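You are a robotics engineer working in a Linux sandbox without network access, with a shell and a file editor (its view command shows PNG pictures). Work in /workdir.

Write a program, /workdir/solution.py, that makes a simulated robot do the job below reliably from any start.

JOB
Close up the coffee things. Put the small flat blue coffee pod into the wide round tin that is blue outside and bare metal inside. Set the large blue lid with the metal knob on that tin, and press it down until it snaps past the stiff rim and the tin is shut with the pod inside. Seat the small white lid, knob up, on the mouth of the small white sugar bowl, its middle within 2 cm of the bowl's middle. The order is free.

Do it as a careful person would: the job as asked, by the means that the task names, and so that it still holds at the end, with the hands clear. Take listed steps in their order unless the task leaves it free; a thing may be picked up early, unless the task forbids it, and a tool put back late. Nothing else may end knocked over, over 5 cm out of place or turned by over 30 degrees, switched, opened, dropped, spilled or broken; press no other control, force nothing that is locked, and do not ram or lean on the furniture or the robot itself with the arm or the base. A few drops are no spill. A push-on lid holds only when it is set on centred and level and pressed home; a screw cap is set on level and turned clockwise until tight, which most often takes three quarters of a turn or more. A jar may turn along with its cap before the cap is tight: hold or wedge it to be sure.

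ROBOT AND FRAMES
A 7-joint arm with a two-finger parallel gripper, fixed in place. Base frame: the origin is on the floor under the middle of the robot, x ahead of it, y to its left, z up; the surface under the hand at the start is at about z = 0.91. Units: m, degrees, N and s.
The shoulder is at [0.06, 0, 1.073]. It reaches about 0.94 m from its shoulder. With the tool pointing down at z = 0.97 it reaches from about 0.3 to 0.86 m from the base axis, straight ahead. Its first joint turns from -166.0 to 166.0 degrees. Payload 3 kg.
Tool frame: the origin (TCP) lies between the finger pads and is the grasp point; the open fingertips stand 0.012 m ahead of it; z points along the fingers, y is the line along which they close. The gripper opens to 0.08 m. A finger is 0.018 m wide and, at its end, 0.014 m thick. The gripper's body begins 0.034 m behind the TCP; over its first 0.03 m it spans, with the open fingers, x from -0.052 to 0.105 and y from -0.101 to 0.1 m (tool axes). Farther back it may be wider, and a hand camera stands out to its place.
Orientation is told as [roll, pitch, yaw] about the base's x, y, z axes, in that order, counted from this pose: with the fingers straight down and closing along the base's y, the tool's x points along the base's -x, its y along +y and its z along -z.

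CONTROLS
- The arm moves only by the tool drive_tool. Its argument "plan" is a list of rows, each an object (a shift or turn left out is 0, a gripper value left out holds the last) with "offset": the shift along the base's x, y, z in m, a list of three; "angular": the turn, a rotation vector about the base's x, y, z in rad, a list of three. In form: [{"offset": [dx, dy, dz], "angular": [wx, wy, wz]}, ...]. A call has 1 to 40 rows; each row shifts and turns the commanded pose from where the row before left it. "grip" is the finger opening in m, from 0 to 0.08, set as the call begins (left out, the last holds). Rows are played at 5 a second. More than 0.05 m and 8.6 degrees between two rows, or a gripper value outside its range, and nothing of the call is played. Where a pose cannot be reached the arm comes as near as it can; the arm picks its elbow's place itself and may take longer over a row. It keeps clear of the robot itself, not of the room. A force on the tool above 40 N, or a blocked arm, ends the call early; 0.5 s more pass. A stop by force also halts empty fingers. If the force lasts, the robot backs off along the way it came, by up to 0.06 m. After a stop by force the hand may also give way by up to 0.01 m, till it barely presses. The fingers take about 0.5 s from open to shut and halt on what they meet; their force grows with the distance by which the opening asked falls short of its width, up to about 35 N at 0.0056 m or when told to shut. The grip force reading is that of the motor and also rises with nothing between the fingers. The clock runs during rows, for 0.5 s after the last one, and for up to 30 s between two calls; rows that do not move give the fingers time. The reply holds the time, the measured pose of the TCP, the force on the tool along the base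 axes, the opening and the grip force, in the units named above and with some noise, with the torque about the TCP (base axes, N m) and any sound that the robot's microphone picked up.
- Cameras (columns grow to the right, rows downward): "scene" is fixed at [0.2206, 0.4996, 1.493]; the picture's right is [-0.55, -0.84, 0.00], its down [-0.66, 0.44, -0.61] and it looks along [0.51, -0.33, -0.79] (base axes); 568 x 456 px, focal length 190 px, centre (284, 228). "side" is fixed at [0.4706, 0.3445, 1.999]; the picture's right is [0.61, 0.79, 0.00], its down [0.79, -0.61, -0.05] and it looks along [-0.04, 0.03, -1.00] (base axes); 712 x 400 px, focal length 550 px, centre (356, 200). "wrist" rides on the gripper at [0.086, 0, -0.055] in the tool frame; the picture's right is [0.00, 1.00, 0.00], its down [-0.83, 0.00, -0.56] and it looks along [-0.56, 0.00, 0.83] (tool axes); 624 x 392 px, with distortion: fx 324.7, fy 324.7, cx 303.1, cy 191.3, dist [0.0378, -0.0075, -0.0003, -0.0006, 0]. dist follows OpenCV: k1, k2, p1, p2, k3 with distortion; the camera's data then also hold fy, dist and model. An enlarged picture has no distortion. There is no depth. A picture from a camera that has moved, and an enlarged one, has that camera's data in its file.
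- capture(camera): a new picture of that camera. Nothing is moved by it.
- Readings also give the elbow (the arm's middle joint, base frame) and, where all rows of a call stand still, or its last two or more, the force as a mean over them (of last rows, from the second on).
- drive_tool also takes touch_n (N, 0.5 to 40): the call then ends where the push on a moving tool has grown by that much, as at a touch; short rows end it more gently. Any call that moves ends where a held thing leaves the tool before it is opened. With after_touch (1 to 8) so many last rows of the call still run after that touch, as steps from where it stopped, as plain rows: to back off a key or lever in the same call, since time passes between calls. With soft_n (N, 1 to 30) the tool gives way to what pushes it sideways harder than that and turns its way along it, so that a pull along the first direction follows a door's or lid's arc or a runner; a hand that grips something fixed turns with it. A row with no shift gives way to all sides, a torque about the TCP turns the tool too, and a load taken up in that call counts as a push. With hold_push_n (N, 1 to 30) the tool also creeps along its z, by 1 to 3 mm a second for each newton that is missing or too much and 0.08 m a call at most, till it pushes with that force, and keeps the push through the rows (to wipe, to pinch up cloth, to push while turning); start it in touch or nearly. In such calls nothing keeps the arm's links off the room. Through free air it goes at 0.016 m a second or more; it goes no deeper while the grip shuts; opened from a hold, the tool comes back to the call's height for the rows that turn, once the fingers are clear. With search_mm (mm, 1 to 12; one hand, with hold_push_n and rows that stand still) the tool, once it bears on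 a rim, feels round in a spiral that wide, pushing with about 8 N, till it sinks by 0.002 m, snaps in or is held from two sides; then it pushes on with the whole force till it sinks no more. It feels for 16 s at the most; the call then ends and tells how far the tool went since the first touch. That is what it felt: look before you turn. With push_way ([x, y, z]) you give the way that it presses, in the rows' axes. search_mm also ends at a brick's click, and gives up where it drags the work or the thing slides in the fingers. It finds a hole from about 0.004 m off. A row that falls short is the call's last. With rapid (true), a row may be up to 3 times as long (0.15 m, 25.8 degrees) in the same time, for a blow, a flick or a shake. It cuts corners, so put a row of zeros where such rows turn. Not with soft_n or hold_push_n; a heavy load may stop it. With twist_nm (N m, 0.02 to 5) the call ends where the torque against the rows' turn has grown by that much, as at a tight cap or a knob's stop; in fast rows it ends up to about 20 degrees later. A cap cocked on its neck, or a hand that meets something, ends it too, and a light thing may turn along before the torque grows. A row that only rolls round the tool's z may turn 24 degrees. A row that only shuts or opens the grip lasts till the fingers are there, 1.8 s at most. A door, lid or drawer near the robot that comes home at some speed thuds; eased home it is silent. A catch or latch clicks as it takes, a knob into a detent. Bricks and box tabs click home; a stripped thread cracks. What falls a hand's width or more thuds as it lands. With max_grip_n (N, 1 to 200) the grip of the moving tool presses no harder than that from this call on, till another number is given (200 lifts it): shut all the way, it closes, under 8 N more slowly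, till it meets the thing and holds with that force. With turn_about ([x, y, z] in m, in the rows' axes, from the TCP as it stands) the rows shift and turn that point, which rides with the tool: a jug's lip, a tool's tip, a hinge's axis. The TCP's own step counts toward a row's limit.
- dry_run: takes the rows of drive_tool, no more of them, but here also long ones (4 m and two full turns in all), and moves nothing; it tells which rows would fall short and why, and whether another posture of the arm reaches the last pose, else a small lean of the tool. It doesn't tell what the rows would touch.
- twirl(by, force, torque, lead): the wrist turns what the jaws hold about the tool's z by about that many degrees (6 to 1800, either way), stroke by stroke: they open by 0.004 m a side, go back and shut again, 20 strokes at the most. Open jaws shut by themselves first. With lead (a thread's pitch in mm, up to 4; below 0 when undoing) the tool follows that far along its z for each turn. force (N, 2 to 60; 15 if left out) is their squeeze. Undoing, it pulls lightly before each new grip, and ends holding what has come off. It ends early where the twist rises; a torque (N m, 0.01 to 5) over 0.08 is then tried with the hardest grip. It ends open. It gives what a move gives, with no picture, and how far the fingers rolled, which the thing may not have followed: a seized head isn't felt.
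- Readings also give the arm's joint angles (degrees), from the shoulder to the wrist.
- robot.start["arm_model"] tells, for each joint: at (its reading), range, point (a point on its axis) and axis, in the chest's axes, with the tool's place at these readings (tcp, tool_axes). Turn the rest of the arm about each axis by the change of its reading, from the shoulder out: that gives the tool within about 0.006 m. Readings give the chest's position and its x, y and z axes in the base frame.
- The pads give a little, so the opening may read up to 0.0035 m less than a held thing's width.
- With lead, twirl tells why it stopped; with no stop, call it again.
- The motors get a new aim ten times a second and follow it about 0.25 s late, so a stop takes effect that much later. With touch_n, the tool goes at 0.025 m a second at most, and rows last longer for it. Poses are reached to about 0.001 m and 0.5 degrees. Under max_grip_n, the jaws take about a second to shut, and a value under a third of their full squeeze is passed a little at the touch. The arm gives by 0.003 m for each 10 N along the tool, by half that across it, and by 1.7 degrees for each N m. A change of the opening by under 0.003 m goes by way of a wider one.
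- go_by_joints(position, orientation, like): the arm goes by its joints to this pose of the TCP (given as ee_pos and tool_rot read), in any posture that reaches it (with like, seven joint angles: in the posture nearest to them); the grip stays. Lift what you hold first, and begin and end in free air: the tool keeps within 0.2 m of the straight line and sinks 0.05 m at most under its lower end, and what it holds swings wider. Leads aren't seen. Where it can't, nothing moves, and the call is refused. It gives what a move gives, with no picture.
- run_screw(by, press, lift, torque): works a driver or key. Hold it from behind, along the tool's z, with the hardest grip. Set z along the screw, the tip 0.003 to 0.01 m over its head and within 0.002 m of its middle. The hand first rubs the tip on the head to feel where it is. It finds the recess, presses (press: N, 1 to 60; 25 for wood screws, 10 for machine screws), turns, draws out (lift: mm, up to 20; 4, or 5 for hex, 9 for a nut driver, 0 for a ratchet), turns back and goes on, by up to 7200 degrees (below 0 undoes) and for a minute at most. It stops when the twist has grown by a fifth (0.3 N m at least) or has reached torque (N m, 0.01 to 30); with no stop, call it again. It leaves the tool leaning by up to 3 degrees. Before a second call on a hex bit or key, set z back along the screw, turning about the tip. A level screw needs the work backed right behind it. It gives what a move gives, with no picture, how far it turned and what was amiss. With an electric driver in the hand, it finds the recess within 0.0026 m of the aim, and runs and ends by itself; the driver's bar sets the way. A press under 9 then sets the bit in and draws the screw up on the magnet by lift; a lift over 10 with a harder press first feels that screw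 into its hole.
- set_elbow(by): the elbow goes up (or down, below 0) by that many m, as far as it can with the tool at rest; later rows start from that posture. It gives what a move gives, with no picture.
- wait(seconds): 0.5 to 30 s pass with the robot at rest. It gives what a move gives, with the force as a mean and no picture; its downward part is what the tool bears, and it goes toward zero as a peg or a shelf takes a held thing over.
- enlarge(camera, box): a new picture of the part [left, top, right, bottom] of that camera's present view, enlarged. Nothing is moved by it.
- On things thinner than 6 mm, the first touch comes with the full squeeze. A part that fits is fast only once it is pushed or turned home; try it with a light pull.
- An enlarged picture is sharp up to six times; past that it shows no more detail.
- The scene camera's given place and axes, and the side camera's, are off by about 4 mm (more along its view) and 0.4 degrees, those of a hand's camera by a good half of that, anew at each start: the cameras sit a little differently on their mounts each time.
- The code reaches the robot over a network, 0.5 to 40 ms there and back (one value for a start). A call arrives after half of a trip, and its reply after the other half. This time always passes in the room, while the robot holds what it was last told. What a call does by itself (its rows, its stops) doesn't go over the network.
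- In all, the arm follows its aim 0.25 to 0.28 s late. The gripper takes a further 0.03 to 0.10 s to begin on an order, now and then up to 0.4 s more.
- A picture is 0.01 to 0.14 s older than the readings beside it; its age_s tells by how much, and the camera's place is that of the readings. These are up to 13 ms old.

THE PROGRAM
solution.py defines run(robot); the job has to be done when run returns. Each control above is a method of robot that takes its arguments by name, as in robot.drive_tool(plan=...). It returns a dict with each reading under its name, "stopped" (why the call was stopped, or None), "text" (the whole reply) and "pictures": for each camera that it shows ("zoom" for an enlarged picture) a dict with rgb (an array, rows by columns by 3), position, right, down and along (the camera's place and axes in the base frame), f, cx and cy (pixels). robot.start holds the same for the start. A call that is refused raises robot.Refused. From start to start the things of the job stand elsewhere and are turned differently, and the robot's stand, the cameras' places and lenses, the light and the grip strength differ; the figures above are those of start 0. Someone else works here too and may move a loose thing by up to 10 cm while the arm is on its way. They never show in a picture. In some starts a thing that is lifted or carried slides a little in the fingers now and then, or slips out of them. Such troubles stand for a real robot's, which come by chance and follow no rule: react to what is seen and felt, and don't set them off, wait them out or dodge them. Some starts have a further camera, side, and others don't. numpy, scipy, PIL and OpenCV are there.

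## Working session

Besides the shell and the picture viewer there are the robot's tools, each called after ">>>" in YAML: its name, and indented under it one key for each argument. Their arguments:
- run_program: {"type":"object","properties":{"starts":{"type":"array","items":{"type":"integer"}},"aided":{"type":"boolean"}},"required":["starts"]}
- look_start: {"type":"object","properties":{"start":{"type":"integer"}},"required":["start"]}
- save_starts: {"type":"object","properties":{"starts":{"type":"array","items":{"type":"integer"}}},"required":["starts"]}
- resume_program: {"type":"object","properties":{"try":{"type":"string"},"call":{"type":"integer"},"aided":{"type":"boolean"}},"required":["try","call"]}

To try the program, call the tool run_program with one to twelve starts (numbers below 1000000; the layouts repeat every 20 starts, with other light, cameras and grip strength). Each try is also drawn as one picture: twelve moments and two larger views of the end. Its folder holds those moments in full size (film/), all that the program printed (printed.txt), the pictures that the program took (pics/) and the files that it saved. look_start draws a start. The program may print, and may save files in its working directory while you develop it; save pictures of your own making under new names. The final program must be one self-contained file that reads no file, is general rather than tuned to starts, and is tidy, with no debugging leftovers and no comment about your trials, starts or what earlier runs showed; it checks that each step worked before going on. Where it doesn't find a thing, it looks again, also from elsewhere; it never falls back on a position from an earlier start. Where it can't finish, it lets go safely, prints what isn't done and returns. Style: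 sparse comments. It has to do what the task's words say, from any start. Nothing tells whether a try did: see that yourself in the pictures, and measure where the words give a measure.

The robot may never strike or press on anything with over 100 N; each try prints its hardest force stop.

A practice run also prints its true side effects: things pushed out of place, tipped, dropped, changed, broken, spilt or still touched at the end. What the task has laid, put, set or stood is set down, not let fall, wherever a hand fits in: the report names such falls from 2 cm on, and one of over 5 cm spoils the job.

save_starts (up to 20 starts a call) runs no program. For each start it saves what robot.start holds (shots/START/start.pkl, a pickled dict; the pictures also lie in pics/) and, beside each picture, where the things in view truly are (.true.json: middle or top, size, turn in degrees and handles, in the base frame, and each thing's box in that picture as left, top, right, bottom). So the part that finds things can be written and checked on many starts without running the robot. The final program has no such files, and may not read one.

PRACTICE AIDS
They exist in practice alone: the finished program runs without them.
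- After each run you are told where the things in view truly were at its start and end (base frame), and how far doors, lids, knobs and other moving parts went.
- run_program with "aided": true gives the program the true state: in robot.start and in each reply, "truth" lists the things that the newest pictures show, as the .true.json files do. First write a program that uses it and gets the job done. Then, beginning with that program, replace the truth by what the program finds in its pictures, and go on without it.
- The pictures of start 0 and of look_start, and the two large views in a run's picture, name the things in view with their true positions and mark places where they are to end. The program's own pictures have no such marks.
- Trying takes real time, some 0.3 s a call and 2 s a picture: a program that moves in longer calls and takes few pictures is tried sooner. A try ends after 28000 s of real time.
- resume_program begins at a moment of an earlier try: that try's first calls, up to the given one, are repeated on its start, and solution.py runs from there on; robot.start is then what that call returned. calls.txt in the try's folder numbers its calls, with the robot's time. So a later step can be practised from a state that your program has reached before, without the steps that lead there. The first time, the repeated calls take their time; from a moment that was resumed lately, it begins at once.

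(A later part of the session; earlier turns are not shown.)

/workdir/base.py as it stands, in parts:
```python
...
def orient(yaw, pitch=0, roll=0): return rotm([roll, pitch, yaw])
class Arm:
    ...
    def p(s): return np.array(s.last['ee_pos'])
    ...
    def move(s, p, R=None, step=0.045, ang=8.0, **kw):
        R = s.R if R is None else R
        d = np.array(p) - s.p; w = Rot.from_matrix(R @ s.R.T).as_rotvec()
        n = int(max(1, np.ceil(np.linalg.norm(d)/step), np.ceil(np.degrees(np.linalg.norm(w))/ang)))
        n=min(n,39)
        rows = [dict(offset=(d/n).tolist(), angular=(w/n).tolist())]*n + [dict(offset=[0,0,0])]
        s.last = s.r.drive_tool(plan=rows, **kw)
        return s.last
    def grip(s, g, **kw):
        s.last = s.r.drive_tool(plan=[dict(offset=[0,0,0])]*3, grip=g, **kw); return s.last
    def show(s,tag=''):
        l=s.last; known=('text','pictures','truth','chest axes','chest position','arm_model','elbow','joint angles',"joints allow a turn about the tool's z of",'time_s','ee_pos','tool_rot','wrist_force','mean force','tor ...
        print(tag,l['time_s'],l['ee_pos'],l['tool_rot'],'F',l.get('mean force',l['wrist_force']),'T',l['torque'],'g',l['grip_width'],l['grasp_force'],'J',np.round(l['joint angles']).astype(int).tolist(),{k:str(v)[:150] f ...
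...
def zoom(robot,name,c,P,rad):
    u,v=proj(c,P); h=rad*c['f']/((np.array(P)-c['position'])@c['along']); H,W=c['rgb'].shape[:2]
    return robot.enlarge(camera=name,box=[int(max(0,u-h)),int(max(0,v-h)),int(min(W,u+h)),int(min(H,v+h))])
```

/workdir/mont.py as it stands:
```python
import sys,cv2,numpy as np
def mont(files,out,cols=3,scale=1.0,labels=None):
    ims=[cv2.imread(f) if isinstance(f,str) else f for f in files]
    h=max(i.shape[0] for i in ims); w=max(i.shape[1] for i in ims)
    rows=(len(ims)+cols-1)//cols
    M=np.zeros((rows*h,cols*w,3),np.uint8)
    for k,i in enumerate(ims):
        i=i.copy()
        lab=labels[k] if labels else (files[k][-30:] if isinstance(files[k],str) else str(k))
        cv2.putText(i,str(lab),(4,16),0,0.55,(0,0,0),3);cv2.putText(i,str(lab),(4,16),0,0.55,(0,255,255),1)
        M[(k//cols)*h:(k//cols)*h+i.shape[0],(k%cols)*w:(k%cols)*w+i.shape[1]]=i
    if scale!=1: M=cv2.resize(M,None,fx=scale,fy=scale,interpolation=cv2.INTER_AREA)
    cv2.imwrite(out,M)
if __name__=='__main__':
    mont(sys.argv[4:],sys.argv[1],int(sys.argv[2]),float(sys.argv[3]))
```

```bash
cd /workdir; cat > geo.py <<'E'
import numpy as np
from scipy.spatial.transform import Rotation as Rot
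from scipy.optimize import minimize
R0=np.diag([-1.,1,-1])
def seg(a,b,n=40): return np.linspace(a,b,n)
def boxpts(c):  # 4 bottom, 4 top corners
    P=[]
    for t in np.linspace(0,1,25):
        q=c[:4]*(1-t)+c[4:]*t
        for i in range(4): P.append(seg(q[i],q[(i+1)%4],int(np.linalg.norm(q[i]-q[(i+1)%4])/0.003)+2))
    return np.vstack(P)
sq=np.array([[1,1],[1,-1],[-1,-1],[-1,1]])
hand=boxpts(np.vstack([np.c_[sq*[0.02,0.101],[-0.034]*4],np.c_[sq*[0.028,0.104],[-0.11]*4]]))
al=np.array([-.56,0,.83]);dn=np.array([-.83,0,-.56]);rt=np.array([0,1,0]);c=np.array([0.086,0,-0.055])
f=c+sq[:,:1]*dn*0.015+sq[:,1:]*rt*0.02
cam=boxpts(np.vstack([f,f-al*0.03]))
fing=np.array([[x,y,0.012] for x in(-.009,.009) for y in (-.04,.04)])
a=np.linspace(0,6.28,24);pod=np.c_[.021*np.cos(a),.021*np.sin(a),0.0135+0*a]
P=np.vstack([hand,cam,fing,pod])
def clear(R,t):
    Q=P@R.T+t; r=np.hypot(Q[:,0],Q[:,1])
    d=np.hypot(np.abs(r-0.097),np.maximum(Q[:,2]-0.085,0))
    d=np.where((Q[:,2]<0.085)&(r>0.097),-np.minimum(r-0.097,0.085-Q[:,2]),d)
    return min(d.min()-0.001,Q[:,2].min()+0.001)
if __name__=='__main__':
  for m in (0.003,0.005):
    for roll in (0,15,20,25,30,35):
        out=[]
        for pitch in (0,8,14,20):
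            R=Rot.from_euler('xyz',[roll,pitch,0],degrees=True).as_matrix()@R0
            best=None;x=np.array([0,0.02])
            for z in np.arange(0.06,0.01,-0.001):
                r=minimize(lambda v:-clear(R,np.r_[v,z]),x,method='Nelder-Mead',options=dict(xatol=2e-4,fatol=1e-4,initial_simplex=x+np.array([[0,0],[.006,0],[0,.006]])))
                if -r.fun<m: break
                x=r.x;best=(z,x)
            if best: 
                z,x=best; low=(pod@R.T)[:,2]+z-0.002
                out.append(f'p{pitch}: z{z*1e3:.0f} xy{np.round(x*1e3)} low{low.min()*1e3:.0f} mid{low.mean()*1e3:.0f}')
        print(m,roll,' | '.join(out))
E
python3 geo.py
```

```text
0.003 0 p0: z55 xy[14. 15.] low39 mid39 | p8: z58 xy[12. 23.] low40 mid43
0.003 15 p0: z46 xy[-15.  39.] low26 mid31 | p8: z40 xy[-12.  30.] low19 mid25 | p14: z43 xy[-17.  30.] low21 mid29 | p20: z46 xy[-25.  29.] low23 mid32
0.003 20 p0: z49 xy[-13.  44.] low27 mid34 | p8: z36 xy[-12.  39.] low14 mid22 | p14: z39 xy[-22.  39.] low16 mid25 | p20: z43 xy[-30.  39.] low19 mid29
0.003 25 p0: z52 xy[-10.  47.] low29 mid38 | p8: z38 xy[-14.  49.] low15 mid24 | p14: z43 xy[-16.  49.] low19 mid29 | p20: z48 xy[-19.  48.] low24 mid35
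0.003 30 p0: z55 xy[-6. 51.] low31 mid41 | p8: z54 xy[-12.  50.] low30 mid41 | p14: z58 xy[-15.  50.] low33 mid45
0.003 35 
0.005 0 p0: z57 xy[14. 15.] low41 mid41 | p8: z60 xy[12. 20.] low42 mid45
0.005 15 p0: z46 xy[-15.  39.] low26 mid31 | p8: z42 xy[-11.  31.] low21 mid27 | p14: z45 xy[-18.  30.] low23 mid31 | p20: z49 xy[-24.  30.] low26 mid35
0.005 20 p0: z49 xy[-13.  44.] low27 mid34 | p8: z39 xy[-12.  41.] low17 mid25 | p14: z42 xy[-21.  40.] low19 mid28 | p20: z45 xy[-28.  40.] low21 mid31
0.005 25 p0: z52 xy[-10.  47.] low29 mid38 | p8: z45 xy[-11.  47.] low22 mid31 | p14: z50 xy[-15.  47.] low26 mid36 | p20: z55 xy[-17.  46.] low31 mid42
0.005 30 p0: z59 xy[-3. 49.] low35 mid45 | p8: z60 xy[-12.  48.] low36 mid47
0.005 35 
```

```bash
cd /workdir; cat >> base.py <<'E'
def tr(a,*names):
    print('      ',[(t['name'],t['centre'],t.get('tilt'),t.get('foot_top_z')) for t in a.last['truth'] if t['name'] in names])
def tp(a,n): return np.array([t for t in a.last['truth'] if t['name']==n][0]['centre'])
E
cat > pr.sh <<'E'
R=${1:-$(ls -d runs/* | tail -1)}; cat $R/printed.txt | sed -E 's/J \[[^]]*\]//; s/the force on the tool changed.*/touch/; s/biscuit //; s/ +$//' | cut -c1-220
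E
cat base.py > solution.py; cat >> solution.py <<'E'
def run(robot):
    a=Arm(robot); sc=robot.start['pictures']['scene']; sd=robot.start['pictures']['side']
    P=tp(a,'decaf pod'); N=tp(a,'biscuit tin'); az=np.degrees(np.arctan2(N[1],N[0]))
    level=abs(P[0]-0.204)<0.002
    a.move([P[0],P[1],1.0],orient(55),grip=0.07);P=tp(a,'decaf pod'); a.move([P[0],P[1],0.94],orient(55))
    a.move([P[0],P[1],0.915],orient(55),step=0.002,touch_n=3); a.show('touch')
    a.move([P[0],P[1],0.9235],orient(55)); a.grip(0); a.show('grip'); tr(a,'decaf pod')
    a.move([P[0],P[1],1.04],orient(55),step=0.03); a.show('lift');tr(a,'decaf pod');robot.capture(camera='wrist')
    N=tp(a,'biscuit tin')
    R=orient(az) if level else orient(az,8,22); o=np.zeros(3) if level else Rot.from_euler('z',az,degrees=True).apply([-0.012,0.040,0])
    a.move([N[0]+o[0],N[1]+o[1],1.06],R,step=0.03)
    a.move([N[0]+o[0],N[1]+o[1],0.975],R,step=0.01); a.show('in');tr(a,'decaf pod','biscuit tin')
    for z in np.arange(0.97,0.925,-0.004):
        a.move([N[0]+o[0],N[1]+o[1],z],R,step=0.002,touch_n=3); a.show('in');tr(a,'decaf pod','biscuit tin')
        if a.last['stopped']: break
    zoom(robot,'scene',sc,N,0.16);zoom(robot,'side',sd,N,0.16);robot.capture(camera='wrist')
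    a.grip(0.052); a.show('open');tr(a,'decaf pod','biscuit tin')
    a.move([N[0]+o[0],N[1]+o[1],1.06],R,step=0.02)
    W=tp(a,'sugar bowl lid')
    a.move([W[0],W[1],1.06],orient(20)); W=tp(a,'sugar bowl lid');a.move([W[0],W[1],0.96],orient(20))
    a.move([W[0],W[1],0.942],orient(20),step=0.004); a.grip(0); a.show('grip');tr(a,'sugar bowl lid')
    a.move([W[0],W[1],1.04],orient(20),step=0.03); a.show('lift');tr(a,'sugar bowl lid');robot.capture(camera='wrist')
    B=tp(a,'sugar bowl')
    a.move([B[0],B[1],1.03],orient(40),step=0.03); a.move([B[0],B[1],1.02],orient(40)); a.show('over');tr(a,'sugar bowl lid','sugar bowl');robot.capture(camera='wrist')
    a.move([B[0],B[1],0.98],orient(40),step=0.002,touch_n=3); a.show('touch');tr(a,'sugar bowl lid','sugar bowl')
    a.grip(0.05); a.show('open');tr(a,'sugar bowl lid','sugar bowl')
    a.move([B[0],B[1],1.08],orient(40));robot.capture(camera='wrist')
    print(' '*2500)
E
```

```text
(no output)
```

>>> run_program:
  starts: [14,10]
  aided: true

```text
start 14: the program ran to its end; ended at 41 s after 31 calls; force stops 0; side effects: pod was dropped, not set down; decaf pod was let fall 10 cm into its place; picture: runs/006_start14/film.png
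truly, at the start (base frame, m): decaf pod middle [0.204, 0.538, 0.915], turned 174.0 degrees; biscuit tin middle [0.412, 0.623, 0.952], turned -175.0 degrees; sugar bowl lid middle [0.453, 0.122, 0.928], turned -165.0 degrees; sugar bowl middle [0.324, 0.294, 0.942], turned -18.0 degrees; lid middle [0.576, 0.335, 0.927], turned -135.0 degrees
truly, at the end (base frame, m): decaf pod middle [0.368, 0.603, 0.935], turned 108.0 degrees; biscuit tin middle [0.412, 0.623, 0.952], turned -175.0 degrees; sugar bowl lid middle [0.324, 0.293, 0.986], turned -153.0 degrees; sugar bowl middle [0.324, 0.294, 0.942], turned -18.0 degrees; lid middle [0.576, 0.335, 0.927], turned -135.0 degrees
truly, parts that move: tap lever turns from 0 (shut) to 40 (open) degrees: -0 at the start, -0 to -0 on the way, -0 at the end; tap spout turns from 0 (shut) to 60 (open) degrees: 0 at the start, 0 to 0 on the way, 0 at the end

start 10: the program ran to its end; ended at 47 s after 36 calls; force stops 0; side effects: none; picture: runs/006_start10/film.png
truly, at the start (base frame, m): decaf pod middle [0.207, 0.496, 0.915], turned 47.0 degrees; biscuit tin middle [0.439, 0.595, 0.952], turned -130.0 degrees; sugar bowl lid middle [0.373, 0.12, 0.928], turned 138.0 degrees; sugar bowl middle [0.245, 0.245, 0.942], turned -46.0 degrees; lid middle [0.562, 0.4, 0.927], turned -135.0 degrees
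truly, at the end (base frame, m): decaf pod middle [0.397, 0.609, 0.919], turned 43.0 degrees; biscuit tin middle [0.446, 0.59, 0.952], turned -130.0 degrees; sugar bowl lid middle [0.245, 0.245, 0.986], turned 158.0 degrees; sugar bowl middle [0.245, 0.245, 0.942], turned -46.0 degrees; lid middle [0.562, 0.4, 0.927], turned -135.0 degrees
truly, parts that move: tap lever turns from 0 (shut) to 40 (open) degrees: -0 at the start, -0 to -0 on the way, -0 at the end; tap spout turns from 0 (shut) to 60 (open) degrees: 0 at the start, 0 to 0 on the way, 0 at the end
```

```bash
cd /workdir; for R in $(ls -d runs/* | tail -2); do bash pr.sh $R | sed -E 's/ T \[[^]]*\]//' ; done;  python3 mont.py tmp/a.png 4 0.6 $(ls $R/pics/*.png | tail -n +4)
```

```text
touch 6.7 [0.2077, 0.4973, 0.9223] [-0.1, -0.2, 54.9] F [1.0, 0.6, 0.8] g 0.0702 0.1  {'stopped in row 12': "touch
grip 9.0 [0.2057, 0.4963, 0.9234] [-0.1, 0.3, 55.1] F [0.1, -0.04, -0.14] g 0.0406 38.3  {}
       [('decaf pod', [0.206, 0.497, 0.915], 0, [0.91, 0.92])]
lift 10.5 [0.206, 0.495, 1.0411] [-0.1, 0.0, 55.1] F [-0.5, 0.6, -0.1] g 0.0406 38.1  {}
       [('decaf pod', [0.206, 0.495, 1.033], 0, [1.028, 1.038])]
in 15.4 [0.3995, 0.6103, 0.9739] [22.2, 7.7, 53.5] F [0.0, 0.3, -0.1] g 0.0406 38.2  {}
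       [('decaf pod', [0.397, 0.612, 0.966], 24, [0.95, 0.982]), ('tin', [0.439, 0.595, 0.952], 0, [0.91, 0.995])]
in 16.8 [0.4016, 0.6087, 0.9697] [21.6, 8.2, 53.5] F [-0.1, 0.2, -0.6] g 0.0406 37.5  {}
       [('decaf pod', [0.399, 0.61, 0.962], 23, [0.946, 0.978]), ('tin', [0.439, 0.595, 0.952], 0, [0.91, 0.995])]
in 18.1 [0.3992, 0.6084, 0.9665] [22.2, 7.7, 53.6] F [-0.2, 0.1, -0.1] g 0.0406 38.1  {}
       [('decaf pod', [0.396, 0.61, 0.959], 24, [0.943, 0.975]), ('tin', [0.439, 0.595, 0.952], 0, [0.91, 0.995])]
in 19.4 [0.4, 0.6098, 0.9618] [22.2, 8.3, 53.6] F [0.3, -1.0, -0.1] g 0.0406 38.0  {}
       [('decaf pod', [0.397, 0.611, 0.954], 24, [0.938, 0.97]), ('tin', [0.439, 0.595, 0.952], 0, [0.91, 0.995])]
in 20.6 [0.3994, 0.6092, 0.9576] [21.7, 7.7, 53.5] F [0.2, -0.4, -0.4] g 0.0406 37.7  {}
       [('decaf pod', [0.397, 0.61, 0.95], 23, [0.934, 0.966]), ('tin', [0.439, 0.595, 0.952], 0, [0.91, 0.995])]
in 21.7 [0.3998, 0.6092, 0.9537] [22.2, 8.2, 53.6] F [0.1, 0.4, -0.9] g 0.0406 37.7  {}
       [('decaf pod', [0.397, 0.611, 0.946], 24, [0.93, 0.962]), ('tin', [0.439, 0.595, 0.952], 0, [0.91, 0.995])]
in 22.8 [0.3995, 0.6089, 0.9502] [22.1, 8.2, 53.6] F [-0.7, -0.3, 1.4] g 0.0406 38.5  {}
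       [('decaf pod', [0.397, 0.61, 0.942], 24, [0.926, 0.958]), ('tin', [0.439, 0.595, 0.952], 0, [0.91, 0.995])]
in 24.1 [0.3995, 0.6087, 0.9465] [21.7, 7.7, 54.0] F [0.1, 0.2, 0.0] g 0.0406 38.2  {}
       [('decaf pod', [0.397, 0.61, 0.939], 23, [0.923, 0.955]), ('tin', [0.439, 0.595, 0.952], 0, [0.91, 0.995])]
in 25.5 [0.4, 0.6093, 0.9409] [22.1, 8.3, 53.6] F [-0.4, -0.1, 1.0] g 0.0406 38.3  {}
       [('decaf pod', [0.397, 0.611, 0.933], 24, [0.917, 0.949]), ('tin', [0.439, 0.595, 0.952], 0, [0.91, 0.995])]
in 26.8 [0.3995, 0.6085, 0.9395] [22.2, 7.8, 53.6] F [0.1, 0.6, 0.0] g 0.0406 37.9  {'stopped in row 3': "touch
       [('decaf pod', [0.397, 0.61, 0.932], 24, [0.916, 0.948]), ('tin', [0.439, 0.595, 0.952], 0, [0.91, 0.995])]
open 28.2 [0.3994, 0.6092, 0.9422] [22.6, 7.5, 53.6] F [-0.16, 0.36, 4.0] g 0.0517 0.1  {}
       [('decaf pod', [0.397, 0.609, 0.919], 0, [0.914, 0.924]), ('tin', [0.446, 0.59, 0.952], 0, [0.91, 0.995])]
grip 37.6 [0.3727, 0.1207, 0.9415] [0.0, -0.4, 20.0] F [0.46, -0.57, 1.77] g 0.019 38.2  {}
       [('sugar bowl lid', [0.372, 0.121, 0.928], 0, [0.91, 0.946])]
lift 39.1 [0.374, 0.1207, 1.0386] [0.1, 0.1, 20.0] F [0.1, -0.5, -0.5] g 0.019 37.3  {}
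       [('sugar bowl lid', [0.373, 0.12, 1.025], 0, [1.007, 1.043])]
over 42.0 [0.2456, 0.2438, 1.0195] [-0.2, -0.2, 39.9] F [0.1, 0.7, -0.9] g 0.019 38.1  {}
       [('sugar bowl lid', [0.245, 0.243, 1.006], 0, [0.988, 1.024]), ('sugar bowl', [0.245, 0.245, 0.942], 0, [0.91, 0.975])]
touch 44.9 [0.2455, 0.2458, 0.9995] [-0.2, -0.3, 39.9] F [0.1, 0.7, -0.5] g 0.019 38.2  {'stopped in row 11': "touch
       [('sugar bowl lid', [0.245, 0.245, 0.986], 0, [0.968, 1.004]), ('sugar bowl', [0.245, 0.245, 0.942], 0, [0.91, 0.975])]
open 46.2 [0.2455, 0.2458, 0.9995] [-0.2, -0.3, 39.9] F [-0.23, -0.16, 0.15] g 0.0498 0.0  {}
       [('sugar bowl lid', [0.245, 0.245, 0.986], 0, [0.968, 1.004]), ('sugar bowl', [0.245, 0.245, 0.942], 0, [0.91, 0.975])]

touch 6.2 [0.2033, 0.5383, 0.9223] [0.0, -0.1, 54.9] F [0.0, -0.6, -0.2] g 0.0701 0.0  {'stopped in row 11': "touch
grip 8.5 [0.2039, 0.5382, 0.9235] [-0.2, 0.3, 54.9] F [0.1, -0.11, 0.01] g 0.0407 27.4  {}
       [('decaf pod', [0.204, 0.539, 0.915], 0, [0.91, 0.92])]
lift 10.0 [0.2031, 0.5378, 1.04] [0.3, 0.2, 55.0] F [0.3, -0.6, -0.2] g 0.0405 27.2  {}
       [('decaf pod', [0.204, 0.538, 1.029], 0, [1.023, 1.034])]
in 14.7 [0.4092, 0.6232, 0.9756] [0.2, -0.2, 56.7] F [-0.5, -0.5, 0.0] g 0.0001 14.6  {}
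       [('decaf pod', [0.368, 0.603, 0.935], 90, [0.907, 0.963]), ('tin', [0.412, 0.623, 0.952], 0, [0.91, 0.995])]
in 16.2 [0.4119, 0.6231, 0.97] [-0.1, 0.2, 56.7] F [0.7, 0.3, 0.2] g 0.0001 14.5  {}
       [('decaf pod', [0.368, 0.603, 0.935], 90, [0.907, 0.963]), ('tin', [0.412, 0.623, 0.952], 0, [0.91, 0.995])]
in 17.6 [0.4117, 0.6234, 0.9662] [-0.1, 0.1, 56.2] F [0.8, 0.2, -0.5] g 0.0001 15.0  {}
       [('decaf pod', [0.368, 0.603, 0.935], 90, [0.907, 0.963]), ('tin', [0.412, 0.623, 0.952], 0, [0.91, 0.995])]
in 18.9 [0.4124, 0.6226, 0.9619] [-0.1, 0.1, 56.7] F [0.0, 0.7, -0.3] g 0.0001 14.7  {}
       [('decaf pod', [0.368, 0.603, 0.935], 90, [0.907, 0.963]), ('tin', [0.412, 0.623, 0.952], 0, [0.91, 0.995])]
in 20.0 [0.4125, 0.6222, 0.9606] [0.1, -0.3, 56.7] F [-0.4, 0.1, -0.4] g 0.0001 15.0  {'stopped in row 3': "touch
       [('decaf pod', [0.368, 0.603, 0.935], 90, [0.907, 0.963]), ('tin', [0.412, 0.623, 0.952], 0, [0.91, 0.995])]
open 21.4 [0.4126, 0.6222, 0.9606] [0.0, -0.3, 56.7] F [-0.13, 0.28, 0.26] g 0.0521 0.0  {}
       [('decaf pod', [0.368, 0.603, 0.935], 90, [0.907, 0.963]), ('tin', [0.412, 0.623, 0.952], 0, [0.91, 0.995])]
grip 30.6 [0.4528, 0.1209, 0.9422] [0.1, 0.1, 19.9] F [0.02, 0.03, 0.54] g 0.0191 26.7  {}
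       [('sugar bowl lid', [0.453, 0.121, 0.928], 0, [0.91, 0.947])]
lift 32.1 [0.4531, 0.1215, 1.04] [-0.3, -0.1, 20.2] F [0.3, 0.1, -1.0] g 0.0191 26.3  {}
       [('sugar bowl lid', [0.453, 0.121, 1.026], 1, [1.007, 1.045])]
over 35.4 [0.3237, 0.2936, 1.0197] [0.0, -0.1, 39.9] F [1.3, 0.1, -0.3] g 0.0189 27.4  {}
       [('sugar bowl lid', [0.323, 0.293, 1.004], 0, [0.986, 1.022]), ('sugar bowl', [0.324, 0.294, 0.942], 0, [0.91, 0.975])]
touch 38.2 [0.3236, 0.2931, 1.0018] [0.0, -0.1, 39.9] F [0.3, 1.3, -0.1] g 0.0189 27.2  {'stopped in row 11': "touch
       [('sugar bowl lid', [0.323, 0.293, 0.986], 0, [0.968, 1.004]), ('sugar bowl', [0.324, 0.294, 0.942], 0, [0.91, 0.975])]
open 39.5 [0.3236, 0.2931, 1.0018] [0.0, -0.1, 39.9] F [0.13, -0.03, -0.06] g 0.0497 0.1  {}
       [('sugar bowl lid', [0.324, 0.293, 0.986], 0, [0.968, 1.004]), ('sugar bowl', [0.324, 0.294, 0.942], 0, [0.91, 0.975])]
```

View /workdir/tmp/a.png

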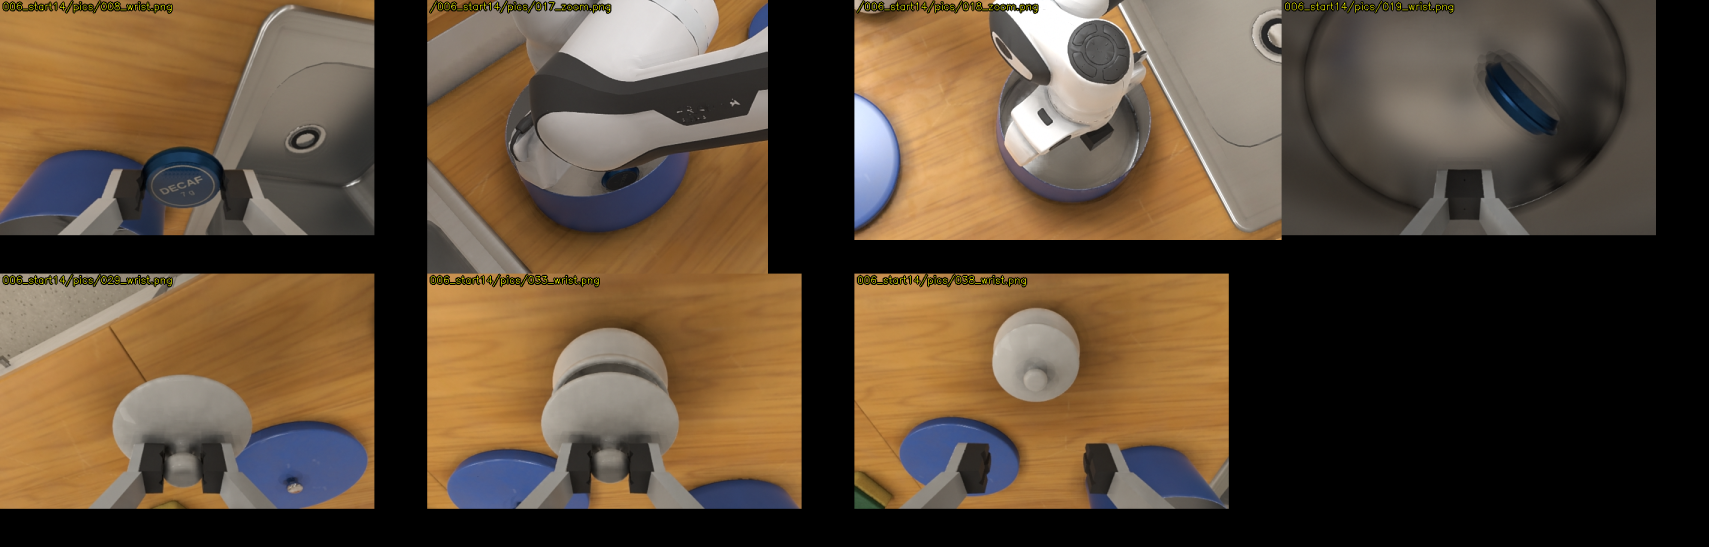

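```bash
cd /workdir; cat base.py > solution.py; cat >> solution.py <<'E'
def run(robot):
    a=Arm(robot)
    P=tp(a,'decaf pod'); N=tp(a,'biscuit tin'); R=orient(55)
    for rep in range(3):
        P=tp(a,'decaf pod')
        a.move([P[0],P[1],1.0],R,grip=0.07);P=tp(a,'decaf pod'); a.move([P[0],P[1],0.93],R)
        a.move([P[0],P[1],0.9215],R,step=0.002); a.grip(0); a.show('grip')
        out=[]
        for k in range(10):
            a.move([0.25+0.06*(-1)**k,0.45-0.04*(-1)**k,0.945] if k else [P[0],P[1],0.945],R,step=0.03)
            t=[t for t in a.last['truth'] if t['name']=='decaf pod'][0]
            out.append((np.round((np.array(t['centre'])-a.p)@R*1000).astype(int).tolist(),t['tilt'],a.last['grip_width']))
            if a.last['grip_width']<0.03: a.show('lost');break
        print(out)
        a.move([a.p[0],a.p[1],0.926],R,step=0.01); a.grip(0.07)
    print(' '*2500)
E
```

```text
(no output)
```

>>> run_program:
  starts: [14,34,54,74]
  aided: true

```text
start 14: the program ran to its end; ended at 72 s after 48 calls; force stops 1, the hardest at 40 N; side effects: none; picture: runs/007_start14/film.png
truly, at the start (base frame, m): decaf pod middle [0.204, 0.538, 0.915], turned 174.0 degrees; biscuit tin middle [0.412, 0.623, 0.952], turned -175.0 degrees; sugar bowl lid middle [0.453, 0.122, 0.928], turned -165.0 degrees; sugar bowl middle [0.324, 0.294, 0.942], turned -18.0 degrees; lid middle [0.576, 0.335, 0.927], turned -135.0 degrees
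truly, at the end (base frame, m): decaf pod middle [0.191, 0.49, 0.915], turned 172.0 degrees; biscuit tin middle [0.412, 0.623, 0.952], turned -175.0 degrees; sugar bowl lid middle [0.453, 0.122, 0.928], turned -165.0 degrees; sugar bowl middle [0.324, 0.294, 0.942], turned -18.0 degrees; lid middle [0.576, 0.335, 0.927], turned -135.0 degrees

start 34: the program ran to its end; ended at 72 s after 48 calls; force stops 0; side effects: none; picture: runs/007_start34/film.png
truly, at the start (base frame, m): decaf pod middle [0.204, 0.538, 0.915], turned 174.0 degrees; biscuit tin middle [0.412, 0.623, 0.952], turned -175.0 degrees; sugar bowl lid middle [0.453, 0.122, 0.928], turned -165.0 degrees; sugar bowl middle [0.324, 0.294, 0.942], turned -18.0 degrees; lid middle [0.576, 0.335, 0.927], turned -135.0 degrees
truly, at the end (base frame, m): decaf pod middle [0.188, 0.489, 0.915], turned 173.0 degrees; biscuit tin middle [0.412, 0.623, 0.952], turned -175.0 degrees; sugar bowl lid middle [0.453, 0.122, 0.928], turned -165.0 degrees; sugar bowl middle [0.324, 0.294, 0.942], turned -18.0 degrees; lid middle [0.576, 0.335, 0.927], turned -135.0 degrees

start 54: the program ran to its end; ended at 58 s after 39 calls; force stops 0; side effects: none; picture: runs/007_start54/film.png
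truly, at the start (base frame, m): decaf pod middle [0.204, 0.538, 0.915], turned 174.0 degrees; biscuit tin middle [0.412, 0.623, 0.952], turned -175.0 degrees; sugar bowl lid middle [0.453, 0.122, 0.928], turned -165.0 degrees; sugar bowl middle [0.324, 0.294, 0.942], turned -18.0 degrees
truly, at the end (base frame, m): decaf pod middle [0.19, 0.491, 0.915], turned 172.0 degrees; biscuit tin middle [0.412, 0.623, 0.952], turned -175.0 degrees; sugar bowl lid middle [0.453, 0.122, 0.928], turned -165.0 degrees; sugar bowl middle [0.324, 0.294, 0.942], turned -18.0 degrees; lid middle [0.576, 0.335, 0.927], turned -135.0 degrees

start 74: the program ran to its end; ended at 74 s after 48 calls; force stops 0; side effects: none; picture: runs/007_start74/film.png
truly, at the start (base frame, m): decaf pod middle [0.204, 0.538, 0.915], turned 174.0 degrees; biscuit tin middle [0.412, 0.623, 0.952], turned -175.0 degrees; sugar bowl lid middle [0.453, 0.122, 0.928], turned -165.0 degrees; sugar bowl middle [0.324, 0.294, 0.942], turned -18.0 degrees
truly, at the end (base frame, m): decaf pod middle [0.191, 0.491, 0.915], turned 172.0 degrees; biscuit tin middle [0.412, 0.623, 0.952], turned -175.0 degrees; sugar bowl lid middle [0.453, 0.122, 0.928], turned -165.0 degrees; sugar bowl middle [0.324, 0.294, 0.942], turned -18.0 degrees; lid middle [0.576, 0.335, 0.927], turned -135.0 degrees
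```

```bash
cd /workdir; for R in $(ls -d runs/* | tail -4); do echo $R; cat $R/printed.txt | sed -E 's/ T \[[^]]*\]//; s/J \[[^]]*\]//; s/ +$//; s/, /,/g' | cut -c1-300 ; done
```

```text
runs/007_start14
grip 6.5 [0.2031,0.5388,0.9224] [-0.1,0.2,55.0] F [-0.2,-0.88,2.19] g 0.0408 26.9  {}
[([0,0,7],0,0.0408),([0,0,8],0,0.0408),([0,0,7],1,0.0408),([0,0,7],0,0.0408),([0,0,7],0,0.0408),([-1,1,7],0,0.0408),([0,1,7],0,0.0408),([-1,0,7],1,0.0408),([0,0,11],0,0.0403),([0,0,15],1,0.0403)]
grip 30.5 [0.1896,0.4917,0.9223] [-0.1,-0.1,55.0] F [-0.2,-0.21,-0.03] g 0.0406 26.7  {}
[([0,0,7],1,0.0406),([0,0,7],0,0.0406),([0,0,11],0,0.0406),([0,0,10],0,0.0406),([0,0,15],0,0.0404),([0,0,16],0,0.0404),([0,0,15],0,0.0404),([0,0,15],0,0.0404),([0,0,15],0,0.0404),([0,1,15],0,0.0404)]
grip 53.7 [0.1911,0.4899,0.9222] [-0.1,0.1,55.4] F [-2.66,-2.21,7.06] g 0.0659 0.0  {'stops so far': '1,the hardest at 40 N','stopped in row 1': 'the force on the tool passed its limit at 40 N (the readings are from after the stop); the commanded pose is now the measured one'}
[([-1,-1,30],0,0.0659),([-1,0,30],0,0.0659),([2,144,30],0,0.0659),([0,-2,30],0,0.0659),([4,144,30],0,0.0659),([-2,-1,30],0,0.0659),([4,143,31],0,0.0659),([-1,0,29],0,0.0659),([4,143,32],0,0.0659),([-1,-1,28],0,0.0659)]

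runs/007_start34
grip 6.6 [0.2045,0.5382,0.9225] [0.0,-0.1,54.9] F [-0.31,0.09,2.68] g 0.0406 26.0  {}
[([0,0,7],0,0.0406),([0,0,8],0,0.0406),([0,0,7],0,0.0406),([1,0,8],0,0.0406),([0,0,7],0,0.0406),([0,-1,7],0,0.0406),([0,0,7],0,0.0406),([0,0,7],0,0.0406),([0,0,8],0,0.0406),([0,0,7],0,0.0406)]
grip 30.4 [0.1891,0.4898,0.9222] [0.0,0.0,55.0] F [-0.37,-0.32,2.75] g 0.0406 25.7  {}
[([-1,0,7],0,0.0406),([-1,0,8],0,0.0406),([-1,0,7],0,0.0406),([-1,0,7],0,0.0406),([-1,0,8],0,0.0406),([-1,0,7],0,0.0406),([0,0,7],0,0.0406),([-1,0,8],0,0.0406),([-1,0,7],0,0.0406),([-1,0,8],0,0.0406)]
grip 54.2 [0.19,0.4935,0.9224] [-0.1,0.1,55.2] F [0.15,-0.3,0.04] g 0.0405 26.1  {}
[([1,0,7],0,0.0405),([1,0,8],0,0.0405),([1,0,7],0,0.0405),([1,0,7],0,0.0405),([1,0,7],0,0.0405),([1,0,8],0,0.0405),([2,0,7],0,0.0405),([2,0,7],0,0.0405),([1,0,8],0,0.0405),([1,0,8],0,0.0405)]

runs/007_start54
grip 7.1 [0.2026,0.5395,0.9222] [0.0,-0.2,55.0] F [-0.2,0.52,4.65] g 0.0 33.5  {}
lost 8.0 [0.2049,0.5389,0.9423] [0.2,0.4,55.0] F [-0.1,0.0,0.2] g 0.0 32.9  {}
[([62,-45,27],0,0.0)]
grip 15.9 [0.2052,0.4603,0.9225] [0.1,0.0,55.1] F [-0.02,-0.14,1.0] g 0.0402 42.9  {}
[([-1,0,7],0,0.0402),([-2,-1,7],0,0.0402),([-2,0,6],0,0.0402),([-1,0,7],0,0.0402),([-2,0,7],0,0.0402),([-2,0,7],0,0.0402),([-2,0,7],0,0.0402),([-1,0,10],0,0.0402),([-1,0,9],0,0.0402),([-2,-1,9],0,0.0402)]
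grip 39.7 [0.1914,0.4935,0.9223] [0.1,0.0,54.8] F [0.17,0.02,0.14] g 0.0408 42.9  {}
[([1,0,8],0,0.0408),([1,0,7],0,0.0408),([1,0,8],0,0.0408),([1,0,7],0,0.0408),([2,0,7],0,0.0408),([2,0,7],0,0.0408),([1,0,14],0,0.04),([1,0,14],0,0.04),([1,0,13],0,0.04),([1,0,13],0,0.04)]

runs/007_start74
grip 8.2 [0.2047,0.5389,0.9225] [0.0,-0.1,54.9] F [-0.13,-0.1,0.82] g 0.0406 21.3  {}
[([1,0,7],0,0.0406),([1,0,7],0,0.0406),([2,0,12],0,0.0404),([1,0,12],0,0.0404),([2,1,12],0,0.0404),([2,0,12],0,0.0404),([2,0,12],0,0.0404),([2,0,12],0,0.0404),([1,0,16],0,0.0404),([1,0,16],0,0.0404)]
grip 32.3 [0.1891,0.4907,0.9229] [0.1,-0.1,55.0] F [0.32,-0.16,-0.15] g 0.0409 21.8  {}
[([1,0,8],1,0.0409),([0,0,7],0,0.0409),([1,0,8],0,0.0409),([0,0,8],0,0.0409),([1,0,7],0,0.0409),([1,0,8],1,0.0409),([0,0,7],0,0.0409),([0,0,8],0,0.0409),([0,0,7],0,0.0409),([0,0,8],0,0.0409)]
grip 55.4 [0.1893,0.4881,0.9225] [0.0,-0.1,55.0] F [-0.12,0.09,-0.31] g 0.0407 22.0  {}
[([-1,0,7],0,0.0407),([-1,0,7],0,0.0407),([0,0,7],1,0.0407),([0,0,7],0,0.0407),([0,0,7],0,0.0407),([0,0,7],0,0.0407),([-1,0,7],0,0.0407),([-1,0,7],0,0.0407),([-1,0,7],0,0.0407),([-1,0,7],0,0.0407)]
```

```bash
cd /workdir; cat base.py > solution.py; cat >> solution.py <<'E'
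def run(robot):
    a=Arm(robot); D=[]
    def cap(tag):
        r=robot.capture(camera='wrist'); r['tag']=tag; r['last']={k:v for k,v in a.last.items() if k!='pictures'}; D.append(r)
    def view(c,dist,yaw,pitch):
        R=orient(yaw,pitch); al=R@np.array([-.47,0,.883]); cam=np.array(c)-al*dist
        p=cam-R@np.array([.086,0,-.055])
        y0=a.last['tool_rot'][2]; az=np.degrees(np.arctan2(a.p[1],a.p[0])); y0=(y0-az+135)%360-135+az
        if abs(yaw-y0)>100: a.move((a.p+p)/2+[0,0,0.03],orient((y0+yaw)/2,0))
        a.move(p,R)
        if any('reach' in k for k in a.last): a.show('short')
    c=(tp(a,'biscuit tin')+tp(a,'sugar bowl lid'))/2; az=np.degrees(np.arctan2(c[1],c[0]))
    view(c,0.55,az,25); cap('over'); print([k for k in D[0]])
    cmd=np.zeros(3);p0=a.p;out=[]
    for d,n,z in [([0,0,-.04],4,0),([0,0,0],1,0),([0,0,0],3,0),([0.04,0,0],2,1),([0,0,0],1,0),([0.001,0,0],1,0),([0,0.001,0],1,0),([0,0,-0.0005],1,0),([0,0,-0.0005],1,0),([0,0,-0.002],8,0),([0,0,0],1,0),([-0.03,0.03,0],3,2),([0,0,-0.005],4,1),([0,0,0],1,0)]:
        a.last=robot.drive_tool(plan=[dict(offset=d)]*n+[dict(offset=[0,0,0])]*z); cmd+=np.array(d)*n; out.append((np.round((a.p-p0-cmd)*1e3,1).tolist(),a.last['tool_rot']))
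    print(out)
    for n,d in [('sugar bowl lid',0.2),('lid',0.28),('biscuit tin',0.33),('decaf pod',0.2),('sugar bowl',0.2)]:
        if n not in [t['name'] for t in a.last['truth']]: print('no',n);continue
        for rel,pitch,k in [(0,15,1),(-85,-5,1.15),(0,-20,1.4),(85,28,1),(170,10,1.2)]:
            c=tp(a,n); az=np.degrees(np.arctan2(c[1],c[0]))
            view(c,d*k,az+rel,pitch); cap(n)
        a.show(n)
    pickle.dump(D,open('data.pkl','wb'))
    print(' '*2500)
E
```

```text
(no output)
```

>>> run_program:
  starts: [11,5,17]
  aided: true

```text
start 11: the program ran to its end; ended at 103 s after 71 calls; force stops 0; side effects: none; picture: runs/008_start11/film.png
truly, at the start (base frame, m): decaf pod middle [0.171, 0.471, 0.915], turned -9.0 degrees; biscuit tin middle [0.437, 0.578, 0.952], turned -160.0 degrees; sugar bowl lid middle [0.43, 0.171, 0.928], turned 158.0 degrees; sugar bowl middle [0.31, 0.377, 0.942], turned -152.0 degrees
truly, at the end (base frame, m): decaf pod middle [0.171, 0.471, 0.915], turned -9.0 degrees; biscuit tin middle [0.437, 0.578, 0.952], turned -160.0 degrees; sugar bowl lid middle [0.43, 0.171, 0.928], turned 158.0 degrees; sugar bowl middle [0.31, 0.377, 0.942], turned -152.0 degrees; lid middle [0.603, 0.363, 0.927], turned -135.0 degrees
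truly, parts that move: spray bottle trigger turns from 0 (shut) to 20 (open) degrees: -0 at the start, -0 to -0 on the way, -0 at the end; tap spout turns from 0 (shut) to 60 (open) degrees: 0 at the start, 0 to 0 on the way, 0 at the end; tap lever turns from 0 (shut) to 40 (open) degrees: -0 at the start, -0 to -0 on the way, -0 at the end

start 5: the program ran to its end; ended at 103 s after 72 calls; force stops 0; side effects: none; picture: runs/008_start5/film.png
truly, at the start (base frame, m): decaf pod middle [0.493, 0.274, 0.915], turned -127.0 degrees; biscuit tin middle [0.76, 0.195, 0.952], turned 86.0 degrees; sugar bowl lid middle [0.586, -0.125, 0.928], turned 1.0 degrees; sugar bowl middle [0.558, 0.158, 0.942], turned 118.0 degrees
truly, at the end (base frame, m): decaf pod middle [0.493, 0.274, 0.915], turned -127.0 degrees; biscuit tin middle [0.76, 0.195, 0.952], turned 86.0 degrees; sugar bowl lid middle [0.586, -0.125, 0.928], turned 1.0 degrees; sugar bowl middle [0.558, 0.158, 0.942], turned 118.0 degrees; lid middle [0.78, -0.029, 0.927], turned -180.0 degrees
truly, parts that move: spray bottle trigger turns from 0 (shut) to 20 (open) degrees: -0 at the start, -0 to -0 on the way, -0 at the end; tap spout turns from 0 (shut) to 60 (open) degrees: 0 at the start, 0 to 0 on the way, 0 at the end; tap lever turns from 0 (shut) to 40 (open) degrees: -0 at the start, -0 to -0 on the way, -0 at the end

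start 17: the program ran to its end; ended at 101 s after 72 calls; force stops 0; side effects: none; picture: runs/008_start17/film.png
truly, at the start (base frame, m): decaf pod middle [0.118, 0.459, 0.915], turned -71.0 degrees; biscuit tin middle [0.419, 0.652, 0.952], turned 69.0 degrees; sugar bowl lid middle [0.353, 0.224, 0.928], turned -148.0 degrees; sugar bowl middle [0.301, 0.383, 0.942], turned 44.0 degrees
truly, at the end (base frame, m): decaf pod middle [0.118, 0.459, 0.915], turned -71.0 degrees; biscuit tin middle [0.419, 0.652, 0.952], turned 69.0 degrees; sugar bowl lid middle [0.353, 0.224, 0.928], turned -148.0 degrees; sugar bowl middle [0.301, 0.383, 0.942], turned 44.0 degrees; lid middle [0.66, 0.419, 0.927], turned -135.0 degrees
truly, parts that move: tap spout turns from 0 (shut) to 60 (open) degrees: 0 at the start, 0 to 0 on the way, 0 at the end; tap lever turns from 0 (shut) to 40 (open) degrees: -0 at the start, -0 to -0 on the way, -0 at the end
```

```bash
cd /workdir; for R in $(ls -d runs/* | tail -3); do echo $R; ls $R | tr '\n' ' '; cat $R/printed.txt | sed -E 's/ T \[[^]]*\]//; s/ F \[[^]]*\]//; s/ +$//; s/, /,/g; s/out of reach.*can//' | cut -c1-560 ; done
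```

```text
runs/008_start11
calls.txt data.pkl film film.png pics printed.txt solution.py short 2.3 [0.4475,0.3173,1.3786] [-1.6,19.2,30.4] g 0.0805 0.2 J [28,28,24,29,-9,144,14] {'': 'row 7 (row 7: the arm is stretched; short by 0.037 m and 5.0 degrees)'}
['stopped','text','taken','truth','pictures','tag','last']
[([-1.0,0.9,-0.7],[-1.6,19.3,30.4]),([-1.1,0.7,-1.8],[-1.6,19.2,30.4]),([-1.1,0.7,-1.8],[-1.6,19.2,30.4]),([1.4,-2.5,-1.3],[-1.6,19.2,30.4]),([1.2,-2.3,-1.2],[-1.6,19.2,30.4]),([1.7,-1.6,-1.2],[-1.6,19.2,30.4]),([2.5,-1.2,-0.9],[-1.6,19.2,30.4]),([2.4,-1.2,-0.4],[-1.6,19.2,30.4]),([2.4,-1.2,0.2],[-1.6,19.2,30.4]),([2.5,0.2,0.1],[-1.6,19.1,30.4]),([2.4,0.3,-0.0],[-1.6,19.2,30.4]),([0.9,-1.6,0.5],[-1.6,19.2,30.4]),([2.3,-1.5,-0.7],[-1.6,19.2,30.4]),([2.2,-1.4,-0.7],[-1.6,19.2,30.4])]
sugar bowl lid 31.1 [0.4294,0.1696,1.0876] [-0.1,10.0,-168.3] g 0.0805 0.0 J [54,-34,-26,149,-22,55,-150] {}
lid 49.0 [0.6321,0.3764,1.1776] [-0.1,10.1,-158.7] g 0.0805 0.0 J [58,19,-30,83,8,70,-173] {}
short 54.0 [0.4629,0.5435,1.2028] [2.1,10.6,75.5] g 0.0805 0.2 J [64,48,-31,27,21,118,-27] {'': 'row 8 (row 8: the arm is stretched; short by 0.015 m and 8.0 degrees)'}
biscuit tin 67.5 [0.4713,0.608,1.2596] [0.0,9.9,-137.1] g 0.0805 0.1 J [65,46,-30,25,21,102,-171] {}
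decaf pod 85.0 [0.1704,0.4689,1.0724] [-0.2,9.8,-120.0] g 0.0805 0.1 J [134,-27,-53,137,-31,54,-140] {}
sugar bowl 103.3 [0.3103,0.3773,1.1006] [0.2,10.0,-139.4] g 0.0805 0.0 J [134,-56,-60,136,-55,78,-123] {}

runs/008_start17
calls.txt data.pkl film film.png pics printed.txt solution.py short 2.5 [0.3783,0.4103,1.3647] [-2.1,18.8,35.9] g 0.0801 0.1 J [48,29,7,27,1,142,19] {'': 'row 6 (row 6: the arm is stretched; short by 0.028 m and 6.0 degrees)'}
['stopped','text','taken','truth','pictures','tag','last']
[([0.4,1.4,0.6],[-2.0,18.8,35.9]),([0.8,1.1,0.2],[-2.0,18.7,35.8]),([0.8,1.1,0.2],[-2.0,18.7,35.9]),([0.2,-0.4,-4.2],[-2.0,18.7,35.9]),([-0.0,-0.3,-4.0],[-2.0,18.7,35.8]),([0.6,-0.5,-3.6],[-2.0,18.7,35.8]),([1.2,-0.2,-2.5],[-2.0,18.7,35.9]),([1.2,-0.4,-1.1],[-2.0,18.7,35.9]),([1.2,-0.4,-0.7],[-2.0,18.7,35.9]),([1.3,-0.5,-0.0],[-2.0,18.7,35.8]),([1.2,-0.4,-0.0],[-2.0,18.7,35.9]),([0.5,-2.4,-3.3],[-2.1,18.7,35.8]),([1.4,-0.7,-1.2],[-2.0,18.7,35.8]),([1.3,-0.7,-1.2],[-2.0,18.7,35.8])]
sugar bowl lid 31.9 [0.3522,0.2232,1.0871] [0.1,10.3,-157.4] g 0.0801 0.0 J [80,-49,-37,153,-36,64,-136] {}
short 37.5 [0.6383,0.4051,1.127] [1.6,12.3,48.1] g 0.0801 0.1 J [46,56,-39,27,29,114,-20] {'': 'row 10 (row 10: the arm is stretched; short by 0.018 m and 8.0 degrees)'}
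lid 51.6 [0.6866,0.4286,1.1767] [0.0,9.9,-157.5] g 0.0801 0.1 J [49,39,-26,52,15,82,-174] {}
short 54.7 [0.5825,0.5103,1.2026] [-1.1,3.1,147.6] g 0.0801 0.0 J [51,45,-17,33,9,101,-106] {'': 'row 1 (row 1: the arm is stretched; short by 0.009 m and 4.0 degrees)'}
short 58.8 [0.4203,0.6263,1.2176] [-3.0,-2.7,42.3] g 0.0801 0.0 J [68,47,-20,27,12,105,15] {'': 'row 11 (row 11: the arm is stretched; short by 0.015 m and 8.0 degrees)'}
short 64.0 [0.3609,0.6417,1.1986] [-5.8,20.0,125.6] g 0.0801 0.1 J [79,49,-24,28,-3,109,-66] {'': 'row 10 (row 10: the arm is stretched; short by 0.005 m and 2.0 degrees)'}
short 66.7 [0.3912,0.6537,1.2204] [-1.7,16.2,161.0] g 0.0801 0.0 J [75,47,-21,29,-1,102,-100] {'': 'row 4 (row 4: the arm is stretched; short by 0.006 m and 4.0 degrees)'}
biscuit tin 66.7 [0.3912,0.6537,1.2204] [-1.7,16.2,161.0] g 0.0801 0.0 J [75,47,-21,29,-1,102,-100] {'': 'row 4 (row 4: the arm is stretched; short by 0.006 m and 4.0 degrees)'}
decaf pod 81.9 [0.1185,0.4589,1.0742] [-0.1,9.6,-114.5] g 0.0801 0.1 J [145,-35,-56,139,-39,59,-134] {}
sugar bowl 100.8 [0.3005,0.3806,1.1011] [-0.1,10.2,-138.1] g 0.0801 0.1 J [134,-57,-60,136,-55,78,-123] {}

runs/008_start5
calls.txt data.pkl film film.png pics printed.txt solution.py short 2.6 [0.5967,0.0608,1.3478] [0.0,17.4,2.1] g 0.0799 0.0 J [6,30,-1,30,2,138,5] {'': 'row 7 (row 7: the arm is stretched; short by 0.034 m and 2.0 degrees)'}
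['stopped','text','taken','truth','pictures','tag','last']
[([0.6,-5.1,-2.0],[0.0,17.5,2.1]),([0.5,-5.1,-2.0],[0.0,17.5,2.1]),([0.5,-5.1,-2.1],[0.0,17.5,2.1]),([-2.0,-1.1,-2.8],[0.0,17.5,2.1]),([-2.0,-1.2,-2.4],[0.0,17.5,2.1]),([-1.8,-0.8,-1.8],[0.0,17.5,2.1]),([-2.0,-0.8,-0.7],[0.0,17.5,2.1]),([-2.1,-0.8,-1.3],[0.0,17.5,2.1]),([-2.1,-0.8,-0.7],[0.0,17.5,2.1]),([-2.2,-0.5,-1.0],[0.0,17.5,2.1]),([-2.2,-0.6,-0.9],[0.0,17.5,2.1]),([-1.5,1.0,-0.0],[0.0,17.5,2.1]),([-2.7,0.5,-0.5],[0.0,17.5,2.1]),([-2.7,0.4,-0.4],[0.0,17.5,2.1])]
sugar bowl lid 32.5 [0.5863,-0.1246,1.0865] [-0.3,9.9,157.9] g 0.0799 0.1 J [21,-8,-33,127,-8,50,-166] {}
short 38.1 [0.7656,-0.0379,1.126] [1.9,12.3,14.5] g 0.0799 0.1 J [6,54,-30,28,22,113,-23] {'': 'row 9 (row 9: the arm is stretched; short by 0.004 m and 2.0 degrees)'}
lid 51.6 [0.8076,-0.0366,1.1789] [-0.1,10.1,167.9] g 0.0799 0.0 J [14,35,-27,59,15,80,-177] {}
short 54.9 [0.7815,0.0677,1.2059] [-0.4,3.5,99.1] g 0.0799 0.0 J [14,48,-23,27,14,105,-97] {'': 'row 2 (row 2: the arm is stretched; short by 0.007 m and 4.0 degrees)'}
short 59.6 [0.7309,0.2527,1.2194] [-2.2,-4.2,-34.9] g 0.0799 0.0 J [31,49,-32,25,20,108,51] {'': 'row 15 (row 15: the arm is stretched; short by 0.007 m and 4.0 degrees)'}
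short 65.5 [0.73,0.2339,1.1991] [-3.1,24.6,91.0] g 0.0799 0.0 J [39,51,-39,28,5,109,-79] {'': 'row 12 (row 12: the arm is stretched; short by 0.019 m and 7.0 degrees)'}
short 67.8 [0.7805,0.2114,1.238] [1.6,15.3,154.1] g 0.0799 0.0 J [27,49,-25,24,8,98,-140] {'': 'row 9 (row 9: the arm is stretched; short by 0.01 m and 8.0 degrees)'}
biscuit tin 67.8 [0.7805,0.2114,1.238] [1.6,15.3,154.1] g 0.0799 0.0 J [27,49,-25,24,8,98,-140] {'': 'row 9 (row 9: the arm is stretched; short by 0.01 m and 8.0 degrees)'}
decaf pod 84.8 [0.4929,0.2753,1.0734] [0.2,10.0,-160.7] g 0.0799 0.1 J [91,-18,-55,132,-23,51,-150] {}
sugar bowl 103.3 [0.5586,0.1554,1.098] [-0.3,10.1,-174.1] g 0.0799 0.0 J [110,-60,-70,124,-62,82,-127] {}
```

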